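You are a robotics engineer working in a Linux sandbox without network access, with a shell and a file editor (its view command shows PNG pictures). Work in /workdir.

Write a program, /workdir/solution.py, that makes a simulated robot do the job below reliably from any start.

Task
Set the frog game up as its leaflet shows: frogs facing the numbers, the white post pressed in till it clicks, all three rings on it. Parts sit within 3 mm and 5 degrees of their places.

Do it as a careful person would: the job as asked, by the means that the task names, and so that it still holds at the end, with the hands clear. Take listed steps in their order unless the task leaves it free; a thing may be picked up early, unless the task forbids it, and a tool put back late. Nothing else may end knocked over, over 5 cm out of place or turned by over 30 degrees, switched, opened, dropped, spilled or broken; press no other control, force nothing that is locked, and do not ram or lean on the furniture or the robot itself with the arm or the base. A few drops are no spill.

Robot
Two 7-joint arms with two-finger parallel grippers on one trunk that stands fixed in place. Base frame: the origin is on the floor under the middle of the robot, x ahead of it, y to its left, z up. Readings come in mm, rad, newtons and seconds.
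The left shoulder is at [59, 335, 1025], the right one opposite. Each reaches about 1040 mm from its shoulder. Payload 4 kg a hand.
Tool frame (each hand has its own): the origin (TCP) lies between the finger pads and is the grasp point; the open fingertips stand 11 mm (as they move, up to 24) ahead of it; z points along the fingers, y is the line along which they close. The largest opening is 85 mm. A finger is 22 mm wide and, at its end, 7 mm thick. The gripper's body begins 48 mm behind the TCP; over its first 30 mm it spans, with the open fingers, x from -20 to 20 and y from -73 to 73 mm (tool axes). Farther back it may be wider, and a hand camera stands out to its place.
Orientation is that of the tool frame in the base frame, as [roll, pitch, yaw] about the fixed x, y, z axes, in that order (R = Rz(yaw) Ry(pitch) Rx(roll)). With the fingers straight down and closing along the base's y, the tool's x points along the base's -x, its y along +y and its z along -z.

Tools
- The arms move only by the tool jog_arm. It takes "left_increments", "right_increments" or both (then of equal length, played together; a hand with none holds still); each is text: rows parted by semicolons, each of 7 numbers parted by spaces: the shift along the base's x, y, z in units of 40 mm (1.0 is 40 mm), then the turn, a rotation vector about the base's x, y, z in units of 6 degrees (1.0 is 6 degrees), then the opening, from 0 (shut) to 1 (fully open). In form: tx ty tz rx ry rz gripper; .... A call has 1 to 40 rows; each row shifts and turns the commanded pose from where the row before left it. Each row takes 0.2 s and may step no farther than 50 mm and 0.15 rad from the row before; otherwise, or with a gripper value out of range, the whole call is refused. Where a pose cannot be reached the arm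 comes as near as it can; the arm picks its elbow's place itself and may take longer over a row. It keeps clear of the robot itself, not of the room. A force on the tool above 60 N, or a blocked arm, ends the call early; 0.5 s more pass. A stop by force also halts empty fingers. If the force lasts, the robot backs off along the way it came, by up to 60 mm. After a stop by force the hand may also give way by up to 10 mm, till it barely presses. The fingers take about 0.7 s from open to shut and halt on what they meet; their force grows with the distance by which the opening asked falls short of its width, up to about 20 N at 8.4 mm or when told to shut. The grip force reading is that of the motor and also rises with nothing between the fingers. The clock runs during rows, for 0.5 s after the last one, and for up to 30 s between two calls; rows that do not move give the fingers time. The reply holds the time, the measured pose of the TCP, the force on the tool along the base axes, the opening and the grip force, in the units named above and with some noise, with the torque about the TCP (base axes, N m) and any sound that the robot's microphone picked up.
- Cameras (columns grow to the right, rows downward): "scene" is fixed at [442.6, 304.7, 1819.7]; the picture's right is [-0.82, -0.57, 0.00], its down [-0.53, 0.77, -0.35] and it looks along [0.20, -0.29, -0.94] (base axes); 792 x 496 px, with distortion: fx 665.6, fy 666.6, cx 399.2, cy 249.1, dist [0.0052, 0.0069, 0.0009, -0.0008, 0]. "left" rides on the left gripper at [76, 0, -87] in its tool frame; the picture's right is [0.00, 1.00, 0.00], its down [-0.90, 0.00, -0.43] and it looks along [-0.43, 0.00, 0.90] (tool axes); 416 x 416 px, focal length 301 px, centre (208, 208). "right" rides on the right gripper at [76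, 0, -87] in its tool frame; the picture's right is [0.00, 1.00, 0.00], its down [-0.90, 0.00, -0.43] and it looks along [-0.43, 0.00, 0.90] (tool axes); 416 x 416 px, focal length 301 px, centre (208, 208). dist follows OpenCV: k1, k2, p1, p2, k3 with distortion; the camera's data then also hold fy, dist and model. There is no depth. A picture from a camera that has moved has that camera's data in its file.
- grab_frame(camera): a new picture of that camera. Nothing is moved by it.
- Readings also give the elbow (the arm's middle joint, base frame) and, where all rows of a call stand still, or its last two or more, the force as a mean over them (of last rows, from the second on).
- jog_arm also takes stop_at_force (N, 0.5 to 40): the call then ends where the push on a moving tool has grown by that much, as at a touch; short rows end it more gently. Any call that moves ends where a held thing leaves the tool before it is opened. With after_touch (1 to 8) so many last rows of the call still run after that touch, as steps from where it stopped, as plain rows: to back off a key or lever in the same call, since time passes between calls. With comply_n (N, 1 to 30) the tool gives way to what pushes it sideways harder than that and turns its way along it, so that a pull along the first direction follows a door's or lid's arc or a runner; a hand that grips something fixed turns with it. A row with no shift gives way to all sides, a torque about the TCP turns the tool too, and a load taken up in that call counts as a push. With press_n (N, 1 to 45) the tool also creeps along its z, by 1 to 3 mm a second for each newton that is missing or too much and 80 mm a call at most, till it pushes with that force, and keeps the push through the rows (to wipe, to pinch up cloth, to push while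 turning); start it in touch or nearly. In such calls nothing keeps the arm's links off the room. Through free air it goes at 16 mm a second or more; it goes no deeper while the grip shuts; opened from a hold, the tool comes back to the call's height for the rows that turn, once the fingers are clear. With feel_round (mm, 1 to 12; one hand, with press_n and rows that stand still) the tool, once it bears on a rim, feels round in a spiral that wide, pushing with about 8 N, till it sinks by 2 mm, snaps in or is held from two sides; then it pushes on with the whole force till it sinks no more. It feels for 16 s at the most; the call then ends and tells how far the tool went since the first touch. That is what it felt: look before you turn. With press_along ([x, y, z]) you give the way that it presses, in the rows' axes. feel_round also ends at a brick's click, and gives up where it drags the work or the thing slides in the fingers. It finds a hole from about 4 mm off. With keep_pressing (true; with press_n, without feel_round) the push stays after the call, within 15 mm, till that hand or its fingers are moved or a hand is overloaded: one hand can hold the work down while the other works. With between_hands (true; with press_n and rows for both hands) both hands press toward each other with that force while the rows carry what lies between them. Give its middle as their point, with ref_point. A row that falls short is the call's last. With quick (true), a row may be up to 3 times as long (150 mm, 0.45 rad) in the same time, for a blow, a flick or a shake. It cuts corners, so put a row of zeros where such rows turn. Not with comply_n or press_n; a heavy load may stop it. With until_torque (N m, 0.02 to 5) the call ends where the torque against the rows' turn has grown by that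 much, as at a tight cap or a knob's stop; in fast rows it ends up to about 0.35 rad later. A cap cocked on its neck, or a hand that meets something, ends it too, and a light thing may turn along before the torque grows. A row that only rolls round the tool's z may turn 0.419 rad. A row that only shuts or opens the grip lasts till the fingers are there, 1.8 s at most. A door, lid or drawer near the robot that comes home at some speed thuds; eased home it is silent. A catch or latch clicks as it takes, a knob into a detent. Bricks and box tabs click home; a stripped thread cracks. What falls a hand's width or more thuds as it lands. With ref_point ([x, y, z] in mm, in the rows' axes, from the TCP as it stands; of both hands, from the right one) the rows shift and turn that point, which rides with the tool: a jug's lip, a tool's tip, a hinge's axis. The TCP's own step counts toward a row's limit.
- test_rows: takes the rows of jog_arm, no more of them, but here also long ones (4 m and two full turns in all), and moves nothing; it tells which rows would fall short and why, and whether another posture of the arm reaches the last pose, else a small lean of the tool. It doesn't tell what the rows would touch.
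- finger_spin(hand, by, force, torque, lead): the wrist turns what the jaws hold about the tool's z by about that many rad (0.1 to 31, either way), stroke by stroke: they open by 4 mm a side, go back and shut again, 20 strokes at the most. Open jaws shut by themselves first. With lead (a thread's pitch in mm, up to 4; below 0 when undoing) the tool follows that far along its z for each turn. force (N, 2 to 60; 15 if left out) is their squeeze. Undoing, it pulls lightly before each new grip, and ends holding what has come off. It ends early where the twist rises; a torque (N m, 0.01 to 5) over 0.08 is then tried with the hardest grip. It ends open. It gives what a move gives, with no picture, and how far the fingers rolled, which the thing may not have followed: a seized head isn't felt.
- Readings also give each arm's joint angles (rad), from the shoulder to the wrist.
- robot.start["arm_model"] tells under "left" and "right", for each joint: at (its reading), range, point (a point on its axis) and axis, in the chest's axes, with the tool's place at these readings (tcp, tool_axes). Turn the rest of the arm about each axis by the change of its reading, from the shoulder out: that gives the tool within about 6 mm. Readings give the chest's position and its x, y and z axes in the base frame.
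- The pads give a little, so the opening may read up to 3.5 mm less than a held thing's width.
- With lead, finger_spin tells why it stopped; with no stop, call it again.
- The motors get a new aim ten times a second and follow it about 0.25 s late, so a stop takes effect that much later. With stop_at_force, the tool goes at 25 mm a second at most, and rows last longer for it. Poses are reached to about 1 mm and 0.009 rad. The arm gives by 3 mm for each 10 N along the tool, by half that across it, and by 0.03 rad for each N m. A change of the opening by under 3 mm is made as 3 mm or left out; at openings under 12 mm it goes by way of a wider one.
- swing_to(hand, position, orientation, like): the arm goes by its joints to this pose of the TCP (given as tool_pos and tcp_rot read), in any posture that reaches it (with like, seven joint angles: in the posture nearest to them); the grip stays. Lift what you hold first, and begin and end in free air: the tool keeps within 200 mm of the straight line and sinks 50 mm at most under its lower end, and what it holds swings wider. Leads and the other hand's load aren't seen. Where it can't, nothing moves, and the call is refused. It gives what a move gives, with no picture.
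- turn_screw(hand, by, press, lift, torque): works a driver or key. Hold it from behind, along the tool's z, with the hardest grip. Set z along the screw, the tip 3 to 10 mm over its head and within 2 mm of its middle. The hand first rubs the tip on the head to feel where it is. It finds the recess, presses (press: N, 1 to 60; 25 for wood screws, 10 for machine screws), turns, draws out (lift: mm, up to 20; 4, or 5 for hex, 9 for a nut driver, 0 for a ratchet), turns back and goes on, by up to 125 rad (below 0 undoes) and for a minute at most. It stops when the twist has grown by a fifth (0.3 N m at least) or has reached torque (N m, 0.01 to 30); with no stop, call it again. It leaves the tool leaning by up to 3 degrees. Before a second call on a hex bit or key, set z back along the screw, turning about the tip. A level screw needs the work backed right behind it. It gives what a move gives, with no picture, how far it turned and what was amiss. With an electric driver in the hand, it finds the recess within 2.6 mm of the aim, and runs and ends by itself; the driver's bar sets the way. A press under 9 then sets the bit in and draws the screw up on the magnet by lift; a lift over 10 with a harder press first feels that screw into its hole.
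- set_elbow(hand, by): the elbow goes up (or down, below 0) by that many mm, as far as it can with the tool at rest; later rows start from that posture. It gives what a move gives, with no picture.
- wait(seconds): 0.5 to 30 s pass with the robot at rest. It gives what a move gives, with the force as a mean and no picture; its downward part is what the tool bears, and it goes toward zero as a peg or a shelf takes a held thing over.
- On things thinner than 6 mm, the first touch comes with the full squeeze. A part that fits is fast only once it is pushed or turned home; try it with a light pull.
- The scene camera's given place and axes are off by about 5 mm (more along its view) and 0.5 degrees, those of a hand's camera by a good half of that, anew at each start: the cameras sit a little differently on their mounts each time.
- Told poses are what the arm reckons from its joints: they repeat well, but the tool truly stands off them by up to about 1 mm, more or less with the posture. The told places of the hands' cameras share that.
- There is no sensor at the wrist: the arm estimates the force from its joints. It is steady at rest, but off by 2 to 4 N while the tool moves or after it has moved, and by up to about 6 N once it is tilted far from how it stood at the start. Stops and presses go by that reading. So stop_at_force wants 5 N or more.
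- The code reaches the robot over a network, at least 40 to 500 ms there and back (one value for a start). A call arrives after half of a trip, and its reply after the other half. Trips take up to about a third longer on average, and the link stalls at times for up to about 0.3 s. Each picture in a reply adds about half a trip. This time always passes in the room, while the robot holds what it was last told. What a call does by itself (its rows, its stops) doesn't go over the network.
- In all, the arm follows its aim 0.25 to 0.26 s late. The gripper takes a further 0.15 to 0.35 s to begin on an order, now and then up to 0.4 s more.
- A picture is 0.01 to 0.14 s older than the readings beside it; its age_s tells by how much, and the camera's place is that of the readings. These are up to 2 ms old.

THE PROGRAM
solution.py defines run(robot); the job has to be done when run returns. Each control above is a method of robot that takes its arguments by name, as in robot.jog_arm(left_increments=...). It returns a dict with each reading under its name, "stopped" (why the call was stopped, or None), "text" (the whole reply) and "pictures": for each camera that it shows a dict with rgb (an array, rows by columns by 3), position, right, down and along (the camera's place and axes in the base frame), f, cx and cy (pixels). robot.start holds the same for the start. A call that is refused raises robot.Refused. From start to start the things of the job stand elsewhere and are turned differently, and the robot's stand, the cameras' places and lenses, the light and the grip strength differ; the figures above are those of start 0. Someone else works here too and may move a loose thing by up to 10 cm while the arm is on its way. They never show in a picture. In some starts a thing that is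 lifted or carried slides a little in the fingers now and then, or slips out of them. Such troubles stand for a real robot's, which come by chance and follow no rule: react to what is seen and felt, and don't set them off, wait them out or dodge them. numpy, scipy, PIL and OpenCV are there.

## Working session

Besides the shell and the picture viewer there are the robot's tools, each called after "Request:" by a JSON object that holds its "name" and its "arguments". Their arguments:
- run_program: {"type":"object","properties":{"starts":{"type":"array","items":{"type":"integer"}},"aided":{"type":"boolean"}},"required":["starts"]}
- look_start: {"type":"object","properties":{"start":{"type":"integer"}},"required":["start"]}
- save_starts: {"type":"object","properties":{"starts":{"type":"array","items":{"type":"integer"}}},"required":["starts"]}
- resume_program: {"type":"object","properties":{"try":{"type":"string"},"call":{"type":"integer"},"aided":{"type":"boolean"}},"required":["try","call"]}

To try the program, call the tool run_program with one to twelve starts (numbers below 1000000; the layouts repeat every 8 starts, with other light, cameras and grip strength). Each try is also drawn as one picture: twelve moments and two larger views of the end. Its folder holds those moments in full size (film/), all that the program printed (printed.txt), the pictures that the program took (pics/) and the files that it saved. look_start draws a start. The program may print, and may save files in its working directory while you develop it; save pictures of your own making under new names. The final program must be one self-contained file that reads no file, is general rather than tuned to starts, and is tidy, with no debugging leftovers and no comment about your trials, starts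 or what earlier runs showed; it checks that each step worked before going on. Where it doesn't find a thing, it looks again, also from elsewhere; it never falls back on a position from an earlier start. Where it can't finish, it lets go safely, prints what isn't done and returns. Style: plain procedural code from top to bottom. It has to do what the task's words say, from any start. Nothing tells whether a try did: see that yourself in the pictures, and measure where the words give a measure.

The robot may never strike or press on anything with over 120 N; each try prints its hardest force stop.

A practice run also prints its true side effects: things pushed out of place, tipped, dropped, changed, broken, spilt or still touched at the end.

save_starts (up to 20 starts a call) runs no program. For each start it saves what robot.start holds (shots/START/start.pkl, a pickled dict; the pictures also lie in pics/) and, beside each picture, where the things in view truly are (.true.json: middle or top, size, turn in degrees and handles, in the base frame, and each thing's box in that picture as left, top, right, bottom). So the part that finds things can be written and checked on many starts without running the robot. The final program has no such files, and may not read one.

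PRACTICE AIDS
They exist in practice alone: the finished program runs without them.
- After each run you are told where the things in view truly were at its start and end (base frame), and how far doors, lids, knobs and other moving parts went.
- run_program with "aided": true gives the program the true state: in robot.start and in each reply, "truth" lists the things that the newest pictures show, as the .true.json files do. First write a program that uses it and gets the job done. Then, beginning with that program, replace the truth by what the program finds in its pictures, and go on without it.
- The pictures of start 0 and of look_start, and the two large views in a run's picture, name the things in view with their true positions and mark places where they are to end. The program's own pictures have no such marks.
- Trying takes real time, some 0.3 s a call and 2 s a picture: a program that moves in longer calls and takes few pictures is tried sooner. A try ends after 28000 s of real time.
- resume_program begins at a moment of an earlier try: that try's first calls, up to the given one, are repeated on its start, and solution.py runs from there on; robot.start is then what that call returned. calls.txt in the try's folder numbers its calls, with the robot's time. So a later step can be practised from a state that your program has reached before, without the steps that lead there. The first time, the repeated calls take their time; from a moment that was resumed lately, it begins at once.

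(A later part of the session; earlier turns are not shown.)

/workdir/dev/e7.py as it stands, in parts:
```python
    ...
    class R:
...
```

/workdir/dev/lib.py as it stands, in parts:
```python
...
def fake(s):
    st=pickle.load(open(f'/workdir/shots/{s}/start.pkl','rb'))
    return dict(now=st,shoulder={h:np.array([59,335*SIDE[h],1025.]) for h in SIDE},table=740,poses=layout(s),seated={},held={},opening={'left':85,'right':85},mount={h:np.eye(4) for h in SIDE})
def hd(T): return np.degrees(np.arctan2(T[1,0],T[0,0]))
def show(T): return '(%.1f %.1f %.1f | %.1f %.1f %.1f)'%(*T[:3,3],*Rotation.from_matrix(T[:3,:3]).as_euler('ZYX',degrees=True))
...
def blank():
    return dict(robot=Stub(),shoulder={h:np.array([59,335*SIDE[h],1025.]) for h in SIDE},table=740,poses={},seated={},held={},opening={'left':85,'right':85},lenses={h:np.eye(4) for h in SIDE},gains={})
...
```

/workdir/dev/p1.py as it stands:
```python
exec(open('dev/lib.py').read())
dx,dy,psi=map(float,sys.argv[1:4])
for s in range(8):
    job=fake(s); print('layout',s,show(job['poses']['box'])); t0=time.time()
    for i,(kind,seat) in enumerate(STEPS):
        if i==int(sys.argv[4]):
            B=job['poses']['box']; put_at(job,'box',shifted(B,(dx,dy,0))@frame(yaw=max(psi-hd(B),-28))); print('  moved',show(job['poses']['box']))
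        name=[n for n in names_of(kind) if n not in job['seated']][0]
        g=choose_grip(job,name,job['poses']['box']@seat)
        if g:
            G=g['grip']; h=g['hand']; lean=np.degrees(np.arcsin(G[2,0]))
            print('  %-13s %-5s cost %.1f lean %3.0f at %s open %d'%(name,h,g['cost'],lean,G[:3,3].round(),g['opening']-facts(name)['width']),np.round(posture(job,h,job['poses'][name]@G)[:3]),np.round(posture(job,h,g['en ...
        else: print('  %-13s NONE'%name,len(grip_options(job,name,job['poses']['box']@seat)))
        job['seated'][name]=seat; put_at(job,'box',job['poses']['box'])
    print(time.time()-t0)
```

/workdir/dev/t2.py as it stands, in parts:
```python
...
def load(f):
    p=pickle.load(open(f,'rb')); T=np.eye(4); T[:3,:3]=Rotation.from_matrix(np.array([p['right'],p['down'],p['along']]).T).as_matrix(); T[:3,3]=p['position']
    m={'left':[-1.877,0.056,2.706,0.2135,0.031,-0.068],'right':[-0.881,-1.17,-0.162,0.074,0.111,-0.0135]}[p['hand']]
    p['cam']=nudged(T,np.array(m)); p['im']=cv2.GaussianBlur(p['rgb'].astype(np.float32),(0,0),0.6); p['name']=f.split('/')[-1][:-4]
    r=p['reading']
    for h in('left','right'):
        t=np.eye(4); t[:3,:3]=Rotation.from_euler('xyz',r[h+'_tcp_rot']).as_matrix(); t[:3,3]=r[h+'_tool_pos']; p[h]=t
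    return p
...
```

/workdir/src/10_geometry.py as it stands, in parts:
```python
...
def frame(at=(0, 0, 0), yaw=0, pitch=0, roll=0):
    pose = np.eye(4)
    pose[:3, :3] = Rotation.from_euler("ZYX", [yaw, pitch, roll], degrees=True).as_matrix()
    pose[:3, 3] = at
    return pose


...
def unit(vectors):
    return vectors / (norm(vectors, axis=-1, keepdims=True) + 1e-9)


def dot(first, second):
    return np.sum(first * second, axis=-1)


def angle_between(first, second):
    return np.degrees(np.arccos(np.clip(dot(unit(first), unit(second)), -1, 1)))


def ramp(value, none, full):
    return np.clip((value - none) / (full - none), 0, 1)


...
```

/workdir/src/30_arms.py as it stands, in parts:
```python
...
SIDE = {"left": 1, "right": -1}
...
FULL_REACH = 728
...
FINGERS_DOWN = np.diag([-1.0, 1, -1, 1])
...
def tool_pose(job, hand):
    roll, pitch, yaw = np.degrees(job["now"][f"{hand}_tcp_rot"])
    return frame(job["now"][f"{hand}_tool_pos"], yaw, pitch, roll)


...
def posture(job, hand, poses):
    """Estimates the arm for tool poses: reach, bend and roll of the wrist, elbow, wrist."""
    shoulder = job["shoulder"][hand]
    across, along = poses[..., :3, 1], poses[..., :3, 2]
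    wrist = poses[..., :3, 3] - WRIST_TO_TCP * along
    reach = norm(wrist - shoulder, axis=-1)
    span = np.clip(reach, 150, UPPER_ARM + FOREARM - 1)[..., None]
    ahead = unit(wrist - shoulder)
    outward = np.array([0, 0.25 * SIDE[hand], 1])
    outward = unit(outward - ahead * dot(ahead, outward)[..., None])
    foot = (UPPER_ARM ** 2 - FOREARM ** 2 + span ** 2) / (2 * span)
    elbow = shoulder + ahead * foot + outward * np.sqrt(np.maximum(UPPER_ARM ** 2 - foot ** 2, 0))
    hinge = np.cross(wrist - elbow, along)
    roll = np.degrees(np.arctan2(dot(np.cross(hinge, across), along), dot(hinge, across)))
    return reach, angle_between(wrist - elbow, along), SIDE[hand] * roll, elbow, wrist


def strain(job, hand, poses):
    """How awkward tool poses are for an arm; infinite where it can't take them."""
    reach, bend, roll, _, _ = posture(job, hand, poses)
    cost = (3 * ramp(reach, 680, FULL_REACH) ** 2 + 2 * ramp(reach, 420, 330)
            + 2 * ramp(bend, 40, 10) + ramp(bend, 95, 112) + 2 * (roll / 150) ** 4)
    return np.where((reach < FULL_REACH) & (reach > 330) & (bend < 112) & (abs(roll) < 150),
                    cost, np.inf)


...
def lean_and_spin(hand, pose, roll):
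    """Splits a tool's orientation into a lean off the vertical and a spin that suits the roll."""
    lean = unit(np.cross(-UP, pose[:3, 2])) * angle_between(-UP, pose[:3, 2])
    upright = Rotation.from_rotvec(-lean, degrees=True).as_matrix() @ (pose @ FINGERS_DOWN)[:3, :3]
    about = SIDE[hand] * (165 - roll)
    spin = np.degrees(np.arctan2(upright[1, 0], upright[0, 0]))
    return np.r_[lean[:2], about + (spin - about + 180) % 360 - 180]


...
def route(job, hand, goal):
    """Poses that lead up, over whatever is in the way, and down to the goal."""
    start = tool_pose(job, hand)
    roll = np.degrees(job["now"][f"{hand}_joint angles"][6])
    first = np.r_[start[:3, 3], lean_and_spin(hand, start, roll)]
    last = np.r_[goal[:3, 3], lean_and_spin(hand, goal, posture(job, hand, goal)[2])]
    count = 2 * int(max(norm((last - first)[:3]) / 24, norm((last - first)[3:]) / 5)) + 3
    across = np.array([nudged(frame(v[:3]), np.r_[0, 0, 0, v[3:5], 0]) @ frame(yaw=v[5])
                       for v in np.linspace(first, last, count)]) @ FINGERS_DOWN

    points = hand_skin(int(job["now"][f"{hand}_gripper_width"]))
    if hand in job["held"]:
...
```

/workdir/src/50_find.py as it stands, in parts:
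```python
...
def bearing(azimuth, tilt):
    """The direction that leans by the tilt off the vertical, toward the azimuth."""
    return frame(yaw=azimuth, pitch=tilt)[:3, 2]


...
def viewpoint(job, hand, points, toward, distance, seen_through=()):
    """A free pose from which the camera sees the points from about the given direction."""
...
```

View /workdir/runs/010_start0/film.png

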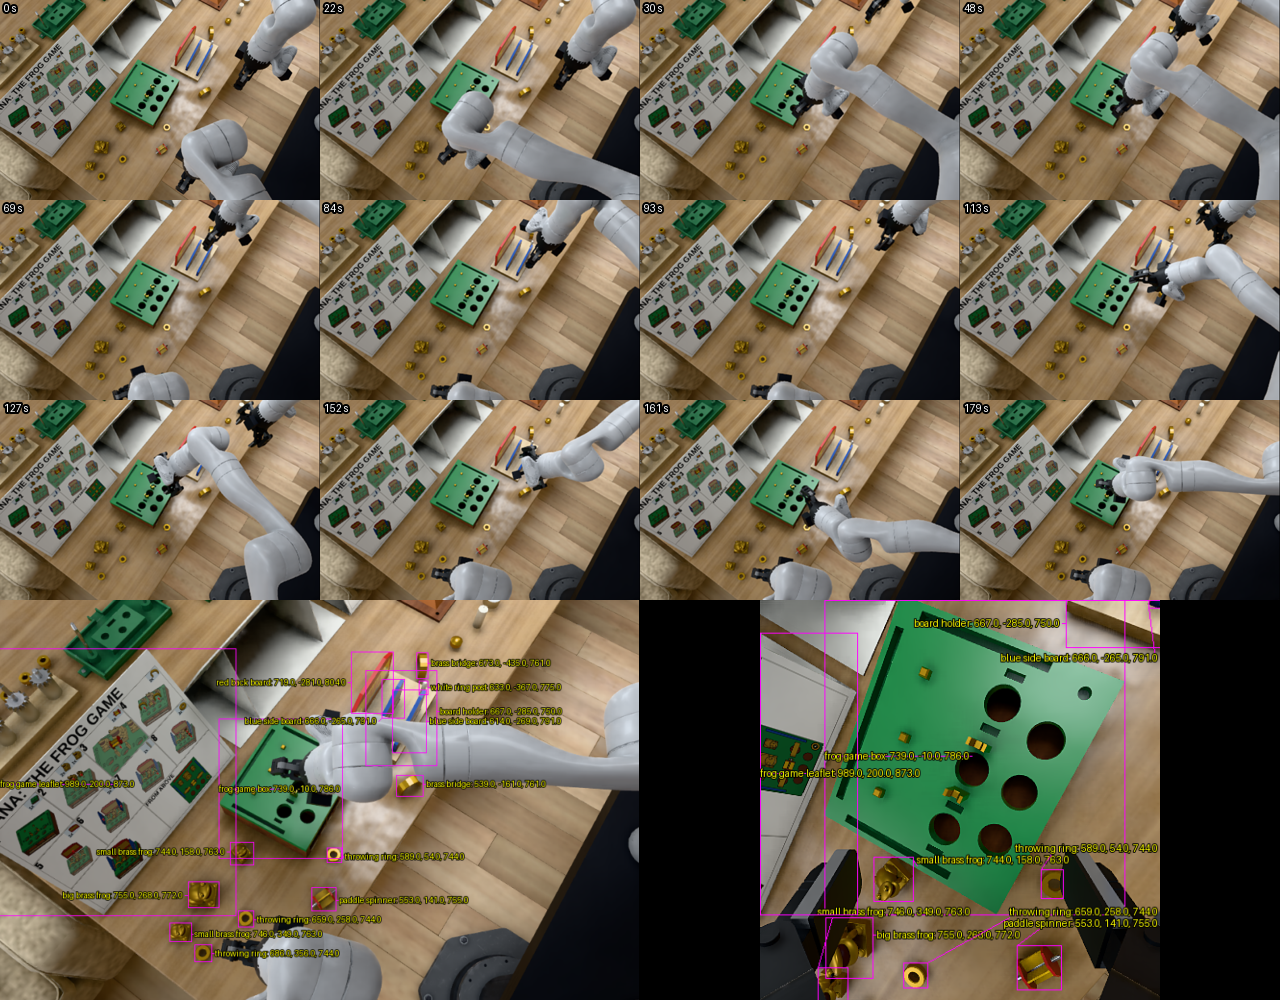

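```bash
cd /workdir && cat > dev/t.py <<'E'
exec(open('dev/lib.py').read())
st=pickle.load(open('shots/0/start.pkl','rb'))
am=st['arm_model']['left']
for k,v in am.items():
    if isinstance(v,list) and isinstance(v[0],dict):
        for j in v: print(j)
    else: print(k,v)
job=fake(0); 
def setp(h,T):
    job['now'][h+'_tool_pos']=T[:3,3]; job['now'][h+'_tcp_rot']=Rotation.from_matrix(T[:3,:3]).as_euler('xyz'); job['now'][h+'_joint angles'][6]=np.radians(posture(job,h,T)[2])
for h in SIDE: setp(h,frame((500, 400 * SIDE[h], 1000), 180, 15) @ FINGERS_DOWN)
for a,t,d,p in [(0,25,400,(670,370,740)),(0,25,400,(670,220,740)),(0,25,400,(670,60,740)),(70,30,400,(670,370,740)),(0,45,300,(730,-10,804)),(70,40,290,(730,-10,804)),(0,5,260,(730,-10,804))]:
    G=viewpoint(job,'left',np.array([p]),bearing(180-a,t),d); R=route(job,'left',G)
    print(show(G@FINGERS_DOWN),np.round(posture(job,'left',G)[:3]),len(R),show(R[-3]@FINGERS_DOWN)); 
    print(np.round([np.r_[posture(job,'left',r)[:3]] for r in R[::3]]).T)
E
python3 dev/t.py
```

```text
at [-0.16476, 0.26721, -0.71733, 1.55526, 0.17837, 1.38614, 2.57593]
range [[-3.05433, 3.05433], [-2.19911, 2.19911], [-3.05433, 3.05433], [0.03491, 2.53073], [-3.05433, 3.05433], [-2.04204, 2.04204], [-3.05433, 3.05433]]
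point [[60.0, 330.0, -128.4], [59.1, 335.3, 0.0], [112.9, 350.7, 202.9], [164.5, 354.4, 406.9], [334.0, 238.8, 369.7], [421.7, 182.7, 350.2], [421.6, 182.7, 182.8]]
axis [[0.0, 0.0, -1.0], [-0.164, 0.9865, 0.0], [0.2605, 0.0433, 0.9645], [0.5019, 0.8473, -0.1736], [0.8287, -0.5286, -0.1839], [0.5379, 0.843, 0.0008], [0.0001, 0.0009, -1.0]]
slides [False, False, False, False, False, False, False]
tcp [421.7, 182.8, 40.7]
tool_axes [[-1.0, 0.0023, -0.0001], [0.0023, 1.0, 0.0009], [0.0001, 0.0009, -1.0]]
(533.0 443.4 994.0 | 105.4 32.1 -22.5) [444.  43. -59.] 124 (533.0 443.4 994.0 | 105.4 32.1 -22.5)
[[458. 457. 456. 456. 455. 454. 453. 453. 452. 451. 451. 450. 450. 449.
  448. 448. 447. 447. 447. 446. 446. 445. 445. 445. 444. 444. 444. 444.
  444. 443. 443. 443. 443. 443. 443. 443. 443. 443. 443. 444. 444. 444.]
 [ 51.  51.  50.  49.  49.  48.  48.  47.  47.  46.  45.  45.  45.  44.
   44.  43.  43.  43.  42.  42.  42.  41.  41.  41.  41.  41.  41.  41.
   41.  41.  41.  41.  41.  41.  41.  42.  42.  42.  42.  43.  43.  43.]
 [172. 168. 161. 155. 149. 143. 137. 130. 124. 118. 112. 106. 100.  94.
   88.  83.  77.  71.  65.  59.  54.  48.  42.  37.  31.  25.  20.  14.
    8.   3.  -3.  -9. -15. -20. -26. -32. -38. -43. -49. -55. -59. -59.]]
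(518.7 184.5 994.0 | -120.4 32.1 22.5) [415.  52.  44.] 89 (518.7 184.5 994.0 | -120.4 32.1 22.5)
[[ 458.  455.  450.  446.  441.  437.  434.  430.  427.  424.  421.  418.
   416.  414.  412.  411.  409.  408.  408.  407.  407.  407.  408.  408.
   409.  410.  412.  413.  415.  415.]
 [  51.   50.   50.   49.   48.   47.   47.   46.   46.   45.   45.   45.
    45.   45.   45.   45.   45.   45.   46.   46.   47.   47.   48.   49.
    49.   50.   51.   52.   52.   52.]
 [ 172.  160.  143.  125.  107.   90.   72.   54.   36.   18.   -0.  -18.
   -36.  -55.  -73.  -90. -108. -126. -144. -162. -179.  163.  146.  129.
   111.   94.   77.   61.   44.   44.]]
(504.3 52.0 987.3 | -167.1 42.0 5.7) [427.  47.  67.] 81 (504.3 52.0 987.3 | -167.1 42.0 5.7)
[[ 458.  453.  446.  439.  432.  427.  421.  416.  412.  408.  405.  402.
   400.  398.  397.  397.  397.  398.  399.  401.  404.  407.  411.  415.
   420.  425.  427.]
 [  51.   50.   49.   47.   46.   45.   43.   42.   42.   41.   40.   40.
    40.   40.   40.   40.   40.   41.   41.   42.   42.   43.   44.   45.
    46.   47.   47.]
 [ 172.  160.  142.  123.  105.   86.   67.   48.   29.   10.  -10.  -29.
   -49.  -68.  -87. -107. -126. -144. -163.  179.  160.  142.  125.  107.
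    90.   73.   67.]]
(549.1 533.0 958.0 | 163.4 46.1 24.4) [520.  65. -81.] 142 (549.1 533.0 958.0 | 163.4 46.1 24.4)
[[458. 457. 457. 456. 456. 456. 455. 455. 455. 455. 456. 456. 456. 457.
  457. 458. 458. 459. 460. 461. 462. 464. 465. 466. 468. 469. 471. 473.
  474. 476. 478. 480. 483. 485. 487. 490. 492. 495. 497. 500. 503. 506.
  509. 511. 515. 518. 520. 520.]
 [ 51.  51.  50.  49.  48.  48.  47.  47.  46.  46.  45.  45.  45.  45.
   45.  45.  45.  45.  45.  45.  45.  46.  46.  46.  47.  47.  48.  49.
   49.  50.  51.  52.  52.  53.  54.  55.  56.  57.  57.  58.  59.  60.
   61.  62.  63.  64.  65.  65.]
 [172. 168. 163. 157. 152. 147. 142. 137. 131. 126. 121. 116. 111. 107.
  102.  97.  92.  87.  82.  77.  71.  66.  61.  56.  50.  45.  40.  34.
   28.  23.  17.  11.   5.  -1.  -7. -13. -19. -25. -31. -38. -44. -50.
  -57. -63. -70. -77. -81. -81.]]
(560.4 -18.0 909.0 | -159.9 61.3 14.8) [435.  59.  25.] 81 (560.4 -18.0 909.0 | -159.9 61.3 14.8)
[[ 458.  450.  438.  427.  417.  407.  398.  390.  382.  376.  370.  366.
   363.  361.  360.  360.  362.  365.  369.  375.  381.  389.  398.  408.
   419.  431.  435.]
 [  51.   49.   46.   43.   40.   37.   35.   33.   32.   31.   31.   31.
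    32.   33.   35.   37.   39.   41.   43.   46.   48.   50.   52.   54.
    57.   59.   59.]
 [ 172.  159.  140.  120.  100.   78.   56.   34.   10.  -14.  -38.  -62.
   -86. -109. -131. -152. -173.  168.  149.  130.  112.   95.   78.   62.
    46.   30.   25.]]
(685.2 126.1 928.7 | 120.5 51.7 9.3) [556.  47. -78.] 128 (685.2 126.1 928.7 | 120.5 51.7 9.3)
[[458. 459. 462. 464. 466. 468. 470. 472. 474. 476. 479. 481. 483. 485.
  487. 489. 491. 493. 495. 497. 499. 501. 503. 506. 508. 510. 512. 515.
  517. 520. 522. 525. 528. 530. 533. 536. 539. 542. 546. 549. 552. 556.
  556.]
 [ 51.  51.  50.  50.  50.  49.  49.  48.  48.  48.  47.  47.  47.  46.
   46.  46.  45.  45.  45.  45.  44.  44.  44.  44.  44.  44.  44.  44.
   44.  44.  44.  44.  44.  44.  44.  45.  45.  45.  46.  46.  46.  47.
   47.]
 [172. 167. 161. 155. 148. 142. 135. 129. 123. 116. 110. 104.  97.  91.
   85.  79.  73.  67.  61.  55.  48.  42.  36.  30.  24.  19.  13.   7.
    1.  -5. -11. -17. -23. -29. -35. -41. -47. -53. -59. -66. -72. -78.
  -78.]]
(674.9 -19.2 955.0 | -158.7 20.7 4.1) [666.  68. 113.] 83 (674.9 -19.2 955.0 | -158.7 20.7 4.1)
[[ 458.  458.  460.  462.  465.  469.  473.  478.  484.  490.  497.  504.
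   512.  521.  530.  539.  549.  559.  570.  581.  592.  603.  615.  628.
   640.  653.  666.  666.]
 [  51.   51.   51.   50.   50.   50.   50.   50.   50.   51.   51.   51.
    52.   52.   53.   54.   54.   55.   56.   57.   58.   60.   61.   63.
    64.   66.   68.   68.]
 [ 172.  160.  142.  124.  106.   88.   71.   54.   37.   19.    3.  -14.
   -31.  -47.  -63.  -79.  -95. -111. -127. -142. -158. -173.  172.  157.
   142.  127.  113.  113.]]
```

```bash
cd /workdir && cat > dev/t.py <<'E'
exec(open('dev/lib.py').read())
job=blank()
for d in pickle.load(open('runs/009_start1/views.pkl','rb')):
    h=d[0]; job['now']=d[2]; T=tool_pose(job,h); p=posture(job,h,T)
    print(h,show(T@FINGERS_DOWN),np.round(p[:3]),np.round(np.degrees(d[2][h+'_joint angles'])),np.round(p[3]-d[2][h+'_elbow']))
E
python3 dev/t.py; diff <(sed -n '/^def posture/,/^def strain/p' runs/009_start1/solution.py) <(sed -n '/^def posture/,/^def strain/p' src/30_arms.py)
```

```text
left (619.5 300.6 1027.4 | 180.0 25.5 -0.0) [513.  46. 155.] [ 1. 19. -3. 93.  4. 43. -7.] [11. 64. -9.]
left (618.5 49.7 1028.1 | 180.0 25.5 0.1) [585.  58. 129.] [ 33.  29.   0.  76.  17.  54. -41.] [27. 35. -6.]
right (620.1 -319.4 1028.5 | -179.9 25.6 0.3) [513.  46. 158.] [ 6. 19.  6. 93. -2. 43.  1.] [ 10. -81.  -8.]
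right (619.7 -69.6 1028.8 | 179.9 25.3 -0.2) [578.  57. 131.] [ 36.  28.   8.  78.  10.  52. -34.] [ 36. -53.  -6.]
right (663.0 -290.3 908.0 | -179.9 10.3 -0.1) [581.  56. 163.] [ 5. 39.  2. 77. -1. 54. -3.] [  7. -57.  -7.]
right (584.6 -228.8 845.1 | 149.7 55.0 -0.1) [385.  61.  22.] [ 77.  63.  63. 121.  -3.  -3. -73.] [ 176. -237.  106.]
left (663.0 249.2 908.1 | 179.8 9.9 -0.0) [589.  57. 159.] [-23.  65. -82.  74.  71.  83. -49.] [ -65. -141.  130.]
left (583.4 187.7 845.7 | -149.9 55.2 0.0) [410.  61.  25.] [   7.   63.  -55.  114.  109.   94. -148.] [-111. -123.   92.]
```

```bash
cd /workdir && python3 - <<'E'
s=open('src/30_arms.py').read()
s=s.replace("hinge = np.cross(wrist - elbow, along)","hinge = np.cross(along, wrist - elbow)").replace("0.25 * SIDE[hand], 1]","0.08 * SIDE[hand], 1]")
open('src/30_arms.py','w').write(s)
E
python3 dev/t.py; sed -i "s/mount={h:np.eye(4) for h in SIDE}/lenses={h:np.eye(4) for h in SIDE},gains={}/" dev/lib.py; timeout 500 python3 dev/p1.py 0 0 0 99 | cut -c1-130
```

```text
left (619.5 300.6 1027.4 | 180.0 25.5 -0.0) [513.  43. -13.] [ 1. 19. -3. 93.  4. 43. -7.] [ 2. 16. -1.]
left (618.5 49.7 1028.1 | 180.0 25.5 0.1) [585.  55. -45.] [ 33.  29.   0.  76.  17.  54. -41.] [ 8. 11. -2.]
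right (620.1 -319.4 1028.5 | -179.9 25.6 0.3) [513.  43. -10.] [ 6. 19.  6. 93. -2. 43.  1.] [  3. -32.  -1.]
right (619.7 -69.6 1028.8 | 179.9 25.3 -0.2) [578.  54. -43.] [ 36.  28.   8.  78.  10.  52. -34.] [ 17. -26.  -2.]
right (663.0 -290.3 908.0 | -179.9 10.3 -0.1) [581.  54.  -9.] [ 5. 39.  2. 77. -1. 54. -3.] [  2. -20.  -1.]
right (584.6 -228.8 845.1 | 149.7 55.0 -0.1) [ 385.   54. -159.] [ 77.  63.  63. 121.  -3.  -3. -73.] [ 152. -205.  111.]
left (663.0 249.2 908.1 | 179.8 9.9 -0.0) [589.  56. -13.] [-23.  65. -82.  74.  71.  83. -49.] [ -72. -176.  136.]
left (583.4 187.7 845.7 | -149.9 55.2 0.0) [ 410.   55. -155.] [   7.   63.  -55.  114.  109.   94. -148.] [-135. -150.   96.]
layout 0 (740.0 -9.9 804.0 | 5.0 0.0 0.0)
  small frog 1  left  cost 2.8 lean  35 at [-10.   0.  27.] open 16 [ 522.   22. -103.] [691.  49. -60.]
  small frog 2  left  cost 0.7 lean  20 at [-8.  0. 28.] open 16 [596.  31. -14.] [686.  57. -38.]
  big frog      left  cost 4.8 lean  50 at [-14.   0.  24.] open 16 [ 524.   42. -139.] [ 599.   34. -108.]
  spinner       left  cost 3.4 lean  15 at [-3.  0. 10.] open 16 [450.  17. -17.] [685.  63. -42.]
  bridge 1      left  cost 3.0 lean  20 at [ 0.  4. 48.] open 16 [663.  62.  87.] [677.  66.  75.]
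  bridge 2      right cost 2.0 lean  25 at [ 0.  4. 47.] open 16 [538.  37. -91.] [695.  74.  89.]
  red board     NONE 0
  blue board 1  right cost 1.5 lean  30 at [ 0.  5. 67.] open 16 [ 641.   74. -121.] [678.  49. -46.]
  blue board 2  right cost 1.5 lean  20 at [ 0.  4. 68.] open 16 [ 580.   61. -120.] [647.  49. -22.]
  post          right cost 0.3 lean  15 at [-2. -2. 54.] open 16 [533.  39.  69.] [594.  46.  36.]
  ring 1        left  cost 0.3 lean  20 at [-0.  1. 28.] open 15 [566.  37.  74.] [656.  47.   3.]
  ring 2        left  cost 0.4 lean  20 at [-0.  1. 28.] open 15 [555.  38.  83.] [657.  48.   3.]
  ring 3        left  cost 0.6 lean  20 at [-1.  0. 28.] open 15 [534.  35. -84.] [671.  55. -37.]
1.0979714393615723
layout 1 (719.9 -13.6 804.0 | 21.0 0.0 0.0)
  small frog 1  left  cost 3.8 lean  40 at [-11.   0.  27.] open 16 [ 509.   18. -126.] [705.  61. -79.]
  small frog 2  left  cost 0.7 lean  15 at [-9.  0. 27.] open 16 [590.  36. -15.] [686.  65. -54.]
  big frog      NONE 7
  spinner       left  cost 3.3 lean  15 at [-3.  0. 10.] open 16 [494.  22.  13.] [691.  68. -61.]
  bridge 1      left  cost 2.7 lean  20 at [ 0.  4. 48.] open 16 [635.  51.  72.] [621.  50.  58.]
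  bridge 2      left  cost 3.7 lean  30 at [ 0.  5. 47.] open 16 [693.  43.  32.] [665.  48.  58.]
  red board     left  cost 4.9 lean  50 at [  0.  23. 111.] open 16 [695.  37.  67.] [661.  53.  91.]
  blue board 1  right cost 1.1 lean  20 at [ 0.  4. 68.] open 16 [ 620.   61. -100.] [671.  54. -19.]
  blue board 2  right cost 1.2 lean  20 at [ 0.  4. 68.] open 16 [ 569.   54. -104.] [651.  49.   1.]
  post          right cost 0.2 lean  20 at [-3. -2. 54.] open 16 [578.  44.  77.] [577.  40.  46.]
  ring 1        left  cost 0.4 lean  20 at [-0.  1. 28.] open 15 [596.  43.  75.] [678.  53. -20.]
  ring 2        left  cost 0.6 lean  20 at [-1.  0. 28.] open 15 [541.  39.  90.] [679.  54. -19.]
  ring 3        left  cost 1.1 lean  20 at [ 0.  1. 28.] open 15 [508.  40. 106.] [680.  55. -19.]
0.7995951175689697
layout 2 (740.0 -3.9 804.0 | 7.0 0.0 0.0)
  small frog 1  left  cost 2.6 lean  35 at [-10.   0.  27.] open 16 [521.   1. -30.] [692.  50. -61.]
  small frog 2  left  cost 10.6 lean -20 at [-8.  0. 28.] open 11 [698.  58. 130.] [683.  57. 140.]
  big frog      right cost 9.3 lean  55 at [-15.   0.  23.] open 16 [710.  50. -94.] [ 552.   28. -136.]
  spinner       left  cost 3.8 lean  15 at [-3.  0. 10.] open 16 [404.  13. -52.] [684.  63. -44.]
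  bridge 1      left  cost 2.4 lean  15 at [ 0.  3. 48.] open 16 [601.  42.  37.] [682.  68.  68.]
  bridge 2      right cost 2.4 lean  30 at [-0. -5. 47.] open 16 [604.  71. 135.] [700.  76.  94.]
  red board     NONE 0
  blue board 1  right cost 1.6 lean  30 at [ 0.  5. 67.] open 16 [ 691.   84. -117.] [676.  48. -44.]
  blue board 2  right cost 1.5 lean  20 at [ 0.  4. 68.] open 16 [ 629.   69. -118.] [651.  50. -19.]
  post          right cost 0.2 lean  20 at [-3. -3. 54.] open 16 [551.  38.  72.] [577.  40.  45.]
  ring 1        left  cost 0.7 lean  20 at [-0.  1. 28.] open 15 [510.  38. 102.] [656.  47.   1.]
  ring 2        left  cost 0.5 lean  20 at [-0.  1. 28.] open 15 [537.  38.  89.] [658.  48.   1.]
  ring 3        left  cost 0.7 lean  20 at [ 0.  1. 28.] open 15 [524.  36.  90.] [659.  49.   1.]
0.677647590637207
layout 3 (741.0 -11.1 804.0 | -5.0 0.0 0.0)
  small frog 1  left  cost 1.8 lean  30 at [-9.  0. 28.] open 16 [566.  18. -47.] [692.  49. -42.]
  small frog 2  left  cost 2.9 lean  30 at [-9.  0. 28.] open 16 [508.   6.  12.] [642.  36. -37.]
  big frog      left  cost 5.6 lean  50 at [-14.   0.  24.] open 16 [ 527.   48. -139.] [ 580.   25. -112.]
  spinner       left  cost 3.1 lean  15 at [-3.  0. 10.] open 16 [427.  18. -62.] [677.  59. -30.]
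  bridge 1      right cost 2.6 lean  30 at [-0. -5. 47.] open 16 [414.  26. 125.] [695.  64.  75.]
  bridge 2      right cost 0.9 lean  15 at [-0. -3. 48.] open 16 [490.  42. 108.] [683.  69.  72.]
  red board     NONE 0
  blue board 1  right cost 1.7 lean  35 at [ 0.  6. 67.] open 16 [ 628.   72. -122.] [688.  52. -61.]
  blue board 2  right cost 1.3 lean  20 at [ 0.  4. 68.] open 16 [ 568.   58. -115.] [637.  50. -36.]
  post          right cost 0.2 lean  15 at [-2. -1. 54.] open 16 [536.  37.  58.] [577.  43.  21.]
  ring 1        left  cost 0.2 lean  20 at [-1.  1. 28.] open 15 [565.  39.  79.] [640.  45.  18.]
  ring 2        left  cost 0.9 lean  15 at [-0.  0. 27.] open 15 [489.  33.  89.] [668.  57.  16.]
  ring 3        left  cost 0.6 lean  15 at [ 0.  0. 27.] open 15 [539.  37.  75.] [670.  58.  16.]
0.6840972900390625
layout 4 (738.0 -10.0 804.0 | 1.0 0.0 0.0)
  small frog 1  left  cost 2.3 lean  35 at [-10.   0.  27.] open 16 [541.  10.  72.] [680.  45. -57.]
  small frog 2  left  cost 0.9 lean  20 at [-8.  0. 28.] open 16 [562.  27. -27.] [685.  56. -33.]
  big frog      NONE 3
  spinner       left  cost 2.7 lean  15 at [-3.  0. 10.] open 16 [483.  24. -48.] [680.  61. -38.]
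  bridge 1      right cost 2.7 lean  30 at [-0. -5. 47.] open 16 [554.  59. 129.] [701.  69.  80.]
  bridge 2      right cost 1.2 lean  20 at [-0. -4. 48.] open 16 [453.  33. 105.] [686.  71.  82.]
  red board     NONE 0
  blue board 1  right cost 5.2 lean  25 at [ 0.  4. 67.] open 16 [ 716.   95. -125.] [709.  63. -43.]
  blue board 2  right cost 2.0 lean  25 at [ 0.  4. 67.] open 16 [ 673.   84. -132.] [614.  40. -34.]
  post          right cost 0.3 lean  20 at [-1. -3. 54.] open 16 [534.  40.  86.] [577.  43.  57.]
  ring 1        left  cost 0.5 lean  15 at [-0.  0. 27.] open 15 [532.  38.  83.] [674.  57.   8.]
  ring 2        left  cost 0.6 lean  20 at [-0.  1. 28.] open 15 [529.  39.  96.] [648.  47.   9.]
  ring 3        left  cost 0.9 lean  20 at [-1. -1. 28.] open 15 [ 502.   40. -109.] [673.  59. -51.]
0.7145340442657471
layout 5 (746.0 -20.7 804.0 | 17.0 0.0 0.0)
  small frog 1  left  cost 5.7 lean  40 at [-11.   0.  27.] open 16 [ 464.   19. -148.] [718.  61. -71.]
  small frog 2  left  cost 2.1 lean  20 at [-8.  0. 28.] open 11 [624.  46. -68.] [694.  63. -52.]
  big frog      left  cost 5.0 lean  50 at [-14.   0.  24.] open 16 [ 485.   38. -150.] [ 643.   47. -102.]
  spinner       left  cost 3.0 lean  20 at [-4.  0. 10.] open 16 [513.  23. -53.] [693.  65. -60.]
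  bridge 1      left  cost 3.3 lean  25 at [ 0.  4. 47.] open 16 [672.  52.  65.] [640.  52.  68.]
  bridge 2      left  cost 4.6 lean  30 at [ 0.  5. 47.] open 16 [702.  59.  70.] [696.  57.  60.]
  red board     left  cost 6.2 lean  55 at [  0.  39. 110.] open 16 [684.  32.  80.] [692.  61.  93.]
  blue board 1  right cost 1.0 lean  25 at [ 0.  4. 67.] open 16 [ 626.   61. -101.] [670.  49. -25.]
  blue board 2  right cost 1.1 lean  20 at [ 0.  4. 68.] open 16 [ 580.   54. -100.] [667.  52.  -3.]
  post          right cost 0.2 lean  20 at [-3. -1. 54.] open 16 [582.  40.  62.] [576.  37.  19.]
  ring 1        left  cost 0.6 lean  25 at [-1.  2. 28.] open 15 [568.  43.  97.] [666.  44. -16.]
  ring 2        left  cost 0.7 lean  25 at [-2.  2. 28.] open 15 [535.  37.  98.] [667.  45. -15.]
  ring 3        left  cost 1.2 lean  25 at [ 1.  2. 28.] open 15 [478.  34. 112.] [668.  46. -15.]
0.8196489810943604
layout 6 (739.9 -32.7 804.0 | 20.0 0.0 0.0)
  small frog 1  NONE 0
  small frog 2  left  cost 1.3 lean  25 at [-8.  0. 28.] open 16 [594.  29. -44.] [678.  57. -63.]
  big frog      NONE 3
  spinner       left  cost 4.0 lean  25 at [-5.  0. 10.] open 16 [436.   7. -80.] [685.  62. -69.]
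  bridge 1      left  cost 3.3 lean  25 at [ 0.  4. 47.] open 16 [676.  63.  88.] [631.  49.  64.]
  bridge 2      NONE 0
  red board     NONE 0
  blue board 1  NONE 0
  blue board 2  right cost 4.8 lean  15 at [ 0.  3. 68.] open 16 [ 715.   92. -134.] [691.  63.   3.]
  post          right cost 0.3 lean  20 at [-1. -3. 54.] open 16 [546.  37.  69.] [575.  37.  25.]
  ring 1        left  cost 0.8 lean  25 at [-0.  2. 28.] open 15 [511.  38. 107.] [676.  47. -21.]
  ring 2        left  cost 0.4 lean  25 at [-1.  2. 28.] open 15 [589.  38.  76.] [677.  48. -21.]
  ring 3        left  cost 1.0 lean  25 at [-1. -2. 28.] open 15 [ 513.   40. -111.] [678.  49. -20.]
0.7628214359283447
layout 7 (769.0 -8.0 804.0 | -1.0 0.0 0.0)
  small frog 1  left  cost 4.1 lean  35 at [-10.   0.  27.] open 16 [ 473.    7. -147.] [699.  48. -49.]
  small frog 2  left  cost 0.8 lean  30 at [-9.  0. 28.] open 16 [ 549.   42. -108.] [665.  41. -38.]
  big frog      left  cost 6.3 lean  50 at [-14.   0.  24.] open 16 [ 494.   32. -153.] [ 609.   27. -102.]
  spinner       left  cost 2.6 lean  20 at [-4.  0. 10.] open 16 [505.  27. -74.] [679.  56. -37.]
  bridge 1      left  cost 7.1 lean  40 at [ 0.  7. 46.] open 16 [722.  80.  98.] [699.  73.  96.]
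  bridge 2      right cost 2.5 lean  35 at [-0. -6. 47.] open 16 [600.  76. 143.] [692.  71.  92.]
  red board     NONE 0
  blue board 1  right cost 1.6 lean  40 at [ 0.  7. 66.] open 16 [ 659.   76. -118.] [680.  45. -64.]
  blue board 2  right cost 1.2 lean  20 at [ 0.  4. 68.] open 16 [ 602.   60. -108.] [667.  54. -28.]
  post          right cost 0.2 lean  20 at [-3. -2. 54.] open 16 [573.  40.  68.] [585.  39.  33.]
  ring 1        left  cost 0.4 lean  20 at [-0.  1. 28.] open 15 [560.  42.  92.] [668.  50.  14.]
  ring 2        left  cost 0.2 lean  20 at [ 0.  1. 28.] open 15 [578.  38.  69.] [669.  51.  14.]
  ring 3        left  cost 1.0 lean  20 at [ 0.  1. 28.] open 15 [510.  41. 110.] [671.  52.  14.]
0.6521763801574707
```

```bash
cd /workdir && python3 - <<'E'
s=open('src/30_arms.py').read()
s=s.replace("""    hinge = np.cross(along, wrist - elbow)
""","""    forearm, hinge = unit(wrist - elbow), np.cross(ahead, outward)
    hinge = hinge - (dot(hinge, along) / (1 + dot(forearm, along)))[..., None] * (forearm + along)
""").replace("angle_between(wrist - elbow, along), SIDE","angle_between(forearm, along), SIDE")
s=s.replace("""    cost = (3 * ramp(reach, 680, FULL_REACH) ** 2 + 2 * ramp(reach, 420, 330)
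            + 2 * ramp(bend, 40, 10) + ramp(bend, 95, 112) + 2 * (roll / 150) ** 4)
    return np.where((reach < FULL_REACH) & (reach > 330) & (bend < 112) & (abs(roll) < 150),
                    cost, np.inf)""","""    cost = (3 * ramp(reach, 680, FULL_REACH) ** 2 + 4 * ramp(reach, 460, 350)
            + ramp(bend, 25, 5) + ramp(bend, 95, 112) + 2 * (roll / 140) ** 4)
    return np.where((reach < FULL_REACH) & (reach > 350) & (bend < 112) & (abs(roll) < 145),
                    cost, np.inf)""")
s=s.replace("""roll = np.degrees(job["now"][f"{hand}_joint angles"][6])""","""roll = np.degrees(job["now"][f"{hand}_joint angles"])[[4, 6]].sum()""")
s=s.replace("about = SIDE[hand] * (165 - roll)","about = SIDE[hand] * (165 - roll)")
open('src/30_arms.py','w').write(s)
E
python3 dev/t.py; timeout 500 python3 dev/p1.py 0 0 0 99 | grep -v "ring\|post" | cut -c1-130
```

```text
left (619.5 300.6 1027.4 | 180.0 25.5 -0.0) [513.  43.  -2.] [ 1. 19. -3. 93.  4. 43. -7.] [ 2. 16. -1.]
left (618.5 49.7 1028.1 | 180.0 25.5 0.1) [585.  55. -23.] [ 33.  29.   0.  76.  17.  54. -41.] [ 8. 11. -2.]
right (620.1 -319.4 1028.5 | -179.9 25.6 0.3) [513.  43.  -0.] [ 6. 19.  6. 93. -2. 43.  1.] [  3. -32.  -1.]
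right (619.7 -69.6 1028.8 | 179.9 25.3 -0.2) [578.  54. -21.] [ 36.  28.   8.  78.  10.  52. -34.] [ 17. -26.  -2.]
right (663.0 -290.3 908.0 | -179.9 10.3 -0.1) [581.  54.  -2.] [ 5. 39.  2. 77. -1. 54. -3.] [  2. -20.  -1.]
right (584.6 -228.8 845.1 | 149.7 55.0 -0.1) [385.  54. -58.] [ 77.  63.  63. 121.  -3.  -3. -73.] [ 152. -205.  111.]
left (663.0 249.2 908.1 | 179.8 9.9 -0.0) [589.  56.  -6.] [-23.  65. -82.  74.  71.  83. -49.] [ -72. -176.  136.]
left (583.4 187.7 845.7 | -149.9 55.2 0.0) [410.  55. -61.] [   7.   63.  -55.  114.  109.   94. -148.] [-135. -150.   96.]
layout 0 (740.0 -9.9 804.0 | 5.0 0.0 0.0)
  small frog 1  left  cost 1.3 lean  35 at [-10.   0.  27.] open 16 [522.  22. -24.] [691.  49. -24.]
  small frog 2  left  cost 0.2 lean  25 at [-8.  0. 28.] open 16 [571.  22.  -2.] [663.  48. -21.]
  big frog      left  cost 2.7 lean  50 at [-14.   0.  24.] open 16 [524.  42. -40.] [599.  34. -26.]
  spinner       left  cost 2.6 lean  15 at [-3.  0. 10.] open 16 [450.  17.  -0.] [685.  63. -28.]
  bridge 1      left  cost 2.8 lean  25 at [ 0.  4. 47.] open 16 [658.  61.  68.] [667.  63.  59.]
  bridge 2      right cost 1.3 lean  35 at [ 0.  6. 47.] open 16 [511.  38. -49.] [689.  73.  66.]
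  red board     NONE 0
  blue board 1  right cost 1.0 lean  30 at [ 0.  5. 67.] open 16 [641.  74. -87.] [678.  49. -20.]
  blue board 2  right cost 1.0 lean  25 at [ 0.  4. 67.] open 16 [585.  64. -92.] [620.  40.  -9.]
1.1210577487945557
layout 1 (719.9 -13.6 804.0 | 21.0 0.0 0.0)
  small frog 1  left  cost 1.1 lean  45 at [-12.   0.  26.] open 16 [491.  25. -15.] [694.  58. -35.]
  small frog 2  left  cost 0.3 lean  20 at [-8.  0. 28.] open 16 [565.  27.  -4.] [669.  58. -37.]
  big frog      left  cost 3.1 lean  55 at [-15.   0.  23.] open 16 [483.  37. -10.] [624.  52. -39.]
  spinner       left  cost 2.3 lean  15 at [-3.  0. 10.] open 16 [494.  22.  15.] [691.  68. -44.]
  bridge 1      left  cost 2.5 lean  25 at [ 0.  4. 47.] open 16 [622.  48.  55.] [604.  44.  44.]
  bridge 2      left  cost 3.7 lean  30 at [ 0.  5. 47.] open 16 [693.  43.  19.] [665.  48.  35.]
  red board     left  cost 4.5 lean  50 at [  0.  23. 111.] open 16 [695.  37.  23.] [661.  53.  39.]
  blue board 1  right cost 0.8 lean  25 at [ 0.  4. 67.] open 16 [617.  61. -71.] [644.  43.  -9.]
  blue board 2  right cost 0.8 lean  25 at [ 0.  4. 67.] open 16 [565.  55. -74.] [624.  38.   5.]
0.9006125926971436
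layout 2 (740.0 -3.9 804.0 | 7.0 0.0 0.0)
  small frog 1  left  cost 1.1 lean  50 at [-13.   0.  25.] open 16 [463.  29.   8.] [645.  40. -27.]
  small frog 2  NONE 17
  big frog      left  cost 4.5 lean  55 at [-15.   0.  23.] open 16 [421.  46.  -7.] [589.  38. -28.]
  spinner       left  cost 4.2 lean  10 at [-2.  0.  9.] open 16 [431.  21. -13.] [707.  73. -29.]
  bridge 1      left  cost 2.1 lean  25 at [ 0.  4. 47.] open 16 [556.  27.  31.] [659.  61.  57.]
  bridge 2      right cost 1.7 lean  35 at [-0. -6. 47.] open 16 [617.  76. 113.] [698.  76.  66.]
  red board     NONE 0
  blue board 1  right cost 1.2 lean  30 at [ 0.  5. 67.] open 16 [691.  84. -84.] [676.  48. -19.]
  blue board 2  right cost 1.1 lean  30 at [ 0.  5. 67.] open 16 [642.  75. -91.] [599.  31.  -8.]
0.8610560894012451
layout 3 (741.0 -11.1 804.0 | -5.0 0.0 0.0)
  small frog 1  left  cost 0.7 lean  30 at [-9.  0. 28.] open 16 [566.  18.  -9.] [692.  49. -17.]
  small frog 2  left  cost 1.4 lean  40 at [-11.   0.  27.] open 16 [462.  15.  10.] [596.  22. -13.]
  big frog      left  cost 2.8 lean  50 at [-14.   0.  24.] open 16 [527.  48. -51.] [580.  25. -17.]
  spinner       left  cost 3.1 lean  15 at [-3.  0. 10.] open 16 [427.  18. -24.] [677.  59. -18.]
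  bridge 1      right cost 2.5 lean  30 at [-0. -5. 47.] open 16 [414.  26.  62.] [695.  64.  49.]
  bridge 2      right cost 0.5 lean  25 at [-0. -4. 47.] open 16 [496.  47.  95.] [663.  63.  60.]
  red board     NONE 0
  blue board 1  right cost 1.0 lean  40 at [ 0.  7. 66.] open 16 [633.  75. -81.] [671.  47. -27.]
  blue board 2  right cost 0.8 lean  25 at [ 0.  4. 67.] open 16 [571.  60. -86.] [613.  41. -19.]
0.7352361679077148
layout 4 (738.0 -10.0 804.0 | 1.0 0.0 0.0)
  small frog 1  left  cost 1.0 lean  35 at [-10.   0.  27.] open 16 [541.  10.  19.] [680.  45. -22.]
  small frog 2  left  cost 0.2 lean  20 at [-8.  0. 28.] open 16 [562.  27.  -8.] [685.  56. -17.]
  big frog      left  cost 4.0 lean  50 at [-14.   0.  24.] open 16 [424.  36.  11.] [588.  30. -23.]
  spinner       left  cost 1.7 lean  15 at [-3.  0. 10.] open 16 [483.  24. -21.] [680.  61. -24.]
  bridge 1      right cost 2.0 lean  30 at [-0. -5. 47.] open 16 [554.  59. 102.] [701.  69.  54.]
  bridge 2      right cost 0.8 lean  20 at [-0. -4. 48.] open 16 [453.  33.  77.] [686.  71.  66.]
  red board     NONE 0
  blue board 1  right cost 4.8 lean  25 at [ 0.  4. 67.] open 16 [ 716.   95. -100.] [709.  63. -22.]
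  blue board 2  right cost 1.5 lean  25 at [ 0.  4. 67.] open 16 [ 673.   84. -108.] [614.  40. -14.]
0.7700920104980469
layout 5 (746.0 -20.7 804.0 | 17.0 0.0 0.0)
  small frog 1  left  cost 2.2 lean  45 at [-12.   0.  26.] open 16 [445.  28.  -9.] [705.  57. -30.]
  small frog 2  left  cost 2.0 lean  20 at [-8.  0. 28.] open 11 [624.  46. -40.] [694.  63. -32.]
  big frog      left  cost 2.5 lean  50 at [-14.   0.  24.] open 16 [485.  38. -30.] [643.  47. -34.]
  spinner       left  cost 1.8 lean  25 at [-5.  0. 10.] open 16 [489.  18. -21.] [676.  58. -38.]
  bridge 1      left  cost 3.2 lean  25 at [ 0.  4. 47.] open 16 [672.  52.  44.] [640.  52.  47.]
  bridge 2      left  cost 4.4 lean  30 at [ 0.  5. 47.] open 16 [702.  59.  44.] [696.  57.  37.]
  red board     left  cost 5.3 lean  55 at [  0.  39. 110.] open 16 [684.  32.  22.] [692.  61.  38.]
  blue board 1  right cost 0.7 lean  25 at [ 0.  4. 67.] open 16 [626.  61. -68.] [670.  49. -10.]
  blue board 2  right cost 0.7 lean  25 at [ 0.  4. 67.] open 16 [575.  54. -70.] [639.  41.   3.]
1.134796142578125
layout 6 (739.9 -32.7 804.0 | 20.0 0.0 0.0)
  small frog 1  left  cost 4.1 lean  45 at [-12.   0.  26.] open 16 [425.  33. -21.] [719.  63. -31.]
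  small frog 2  left  cost 0.2 lean  30 at [-9.  0. 28.] open 16 [571.  22. -16.] [661.  52. -36.]
  big frog      left  cost 4.2 lean  55 at [-15.   0.  23.] open 16 [433.  42.  14.] [648.  53. -36.]
  spinner       left  cost 3.0 lean  20 at [-4.  0. 10.] open 16 [462.  13.  -4.] [701.  68. -41.]
  bridge 1      left  cost 3.1 lean  25 at [ 0.  4. 47.] open 16 [676.  63.  65.] [631.  49.  43.]
  bridge 2      NONE 0
  red board     NONE 0
  blue board 1  NONE 0
  blue board 2  right cost 4.5 lean  15 at [ 0.  3. 68.] open 16 [ 715.   92. -119.] [691.  63.   6.]
0.8675084114074707
layout 7 (769.0 -8.0 804.0 | -1.0 0.0 0.0)
  small frog 1  left  cost 1.3 lean  40 at [-11.   0.  27.] open 16 [451.  17.   2.] [679.  40. -19.]
  small frog 2  left  cost 0.3 lean  30 at [-9.  0. 28.] open 16 [549.  42. -58.] [665.  41. -14.]
  big frog      left  cost 2.6 lean  50 at [-14.   0.  24.] open 16 [494.  32. -18.] [609.  27. -19.]
  spinner       left  cost 1.7 lean  25 at [-5.  0. 10.] open 16 [484.  24. -35.] [655.  47. -21.]
  bridge 1      left  cost 6.6 lean  40 at [ 0.  7. 46.] open 16 [722.  80.  61.] [699.  73.  59.]
  bridge 2      right cost 1.8 lean  40 at [-0. -7. 46.] open 16 [616.  81. 121.] [688.  70.  59.]
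  red board     NONE 0
  blue board 1  right cost 1.0 lean  40 at [ 0.  7. 66.] open 16 [659.  76. -73.] [680.  45. -22.]
  blue board 2  right cost 0.8 lean  25 at [ 0.  4. 67.] open 16 [602.  62. -79.] [642.  44. -14.]
0.899376630783081
```

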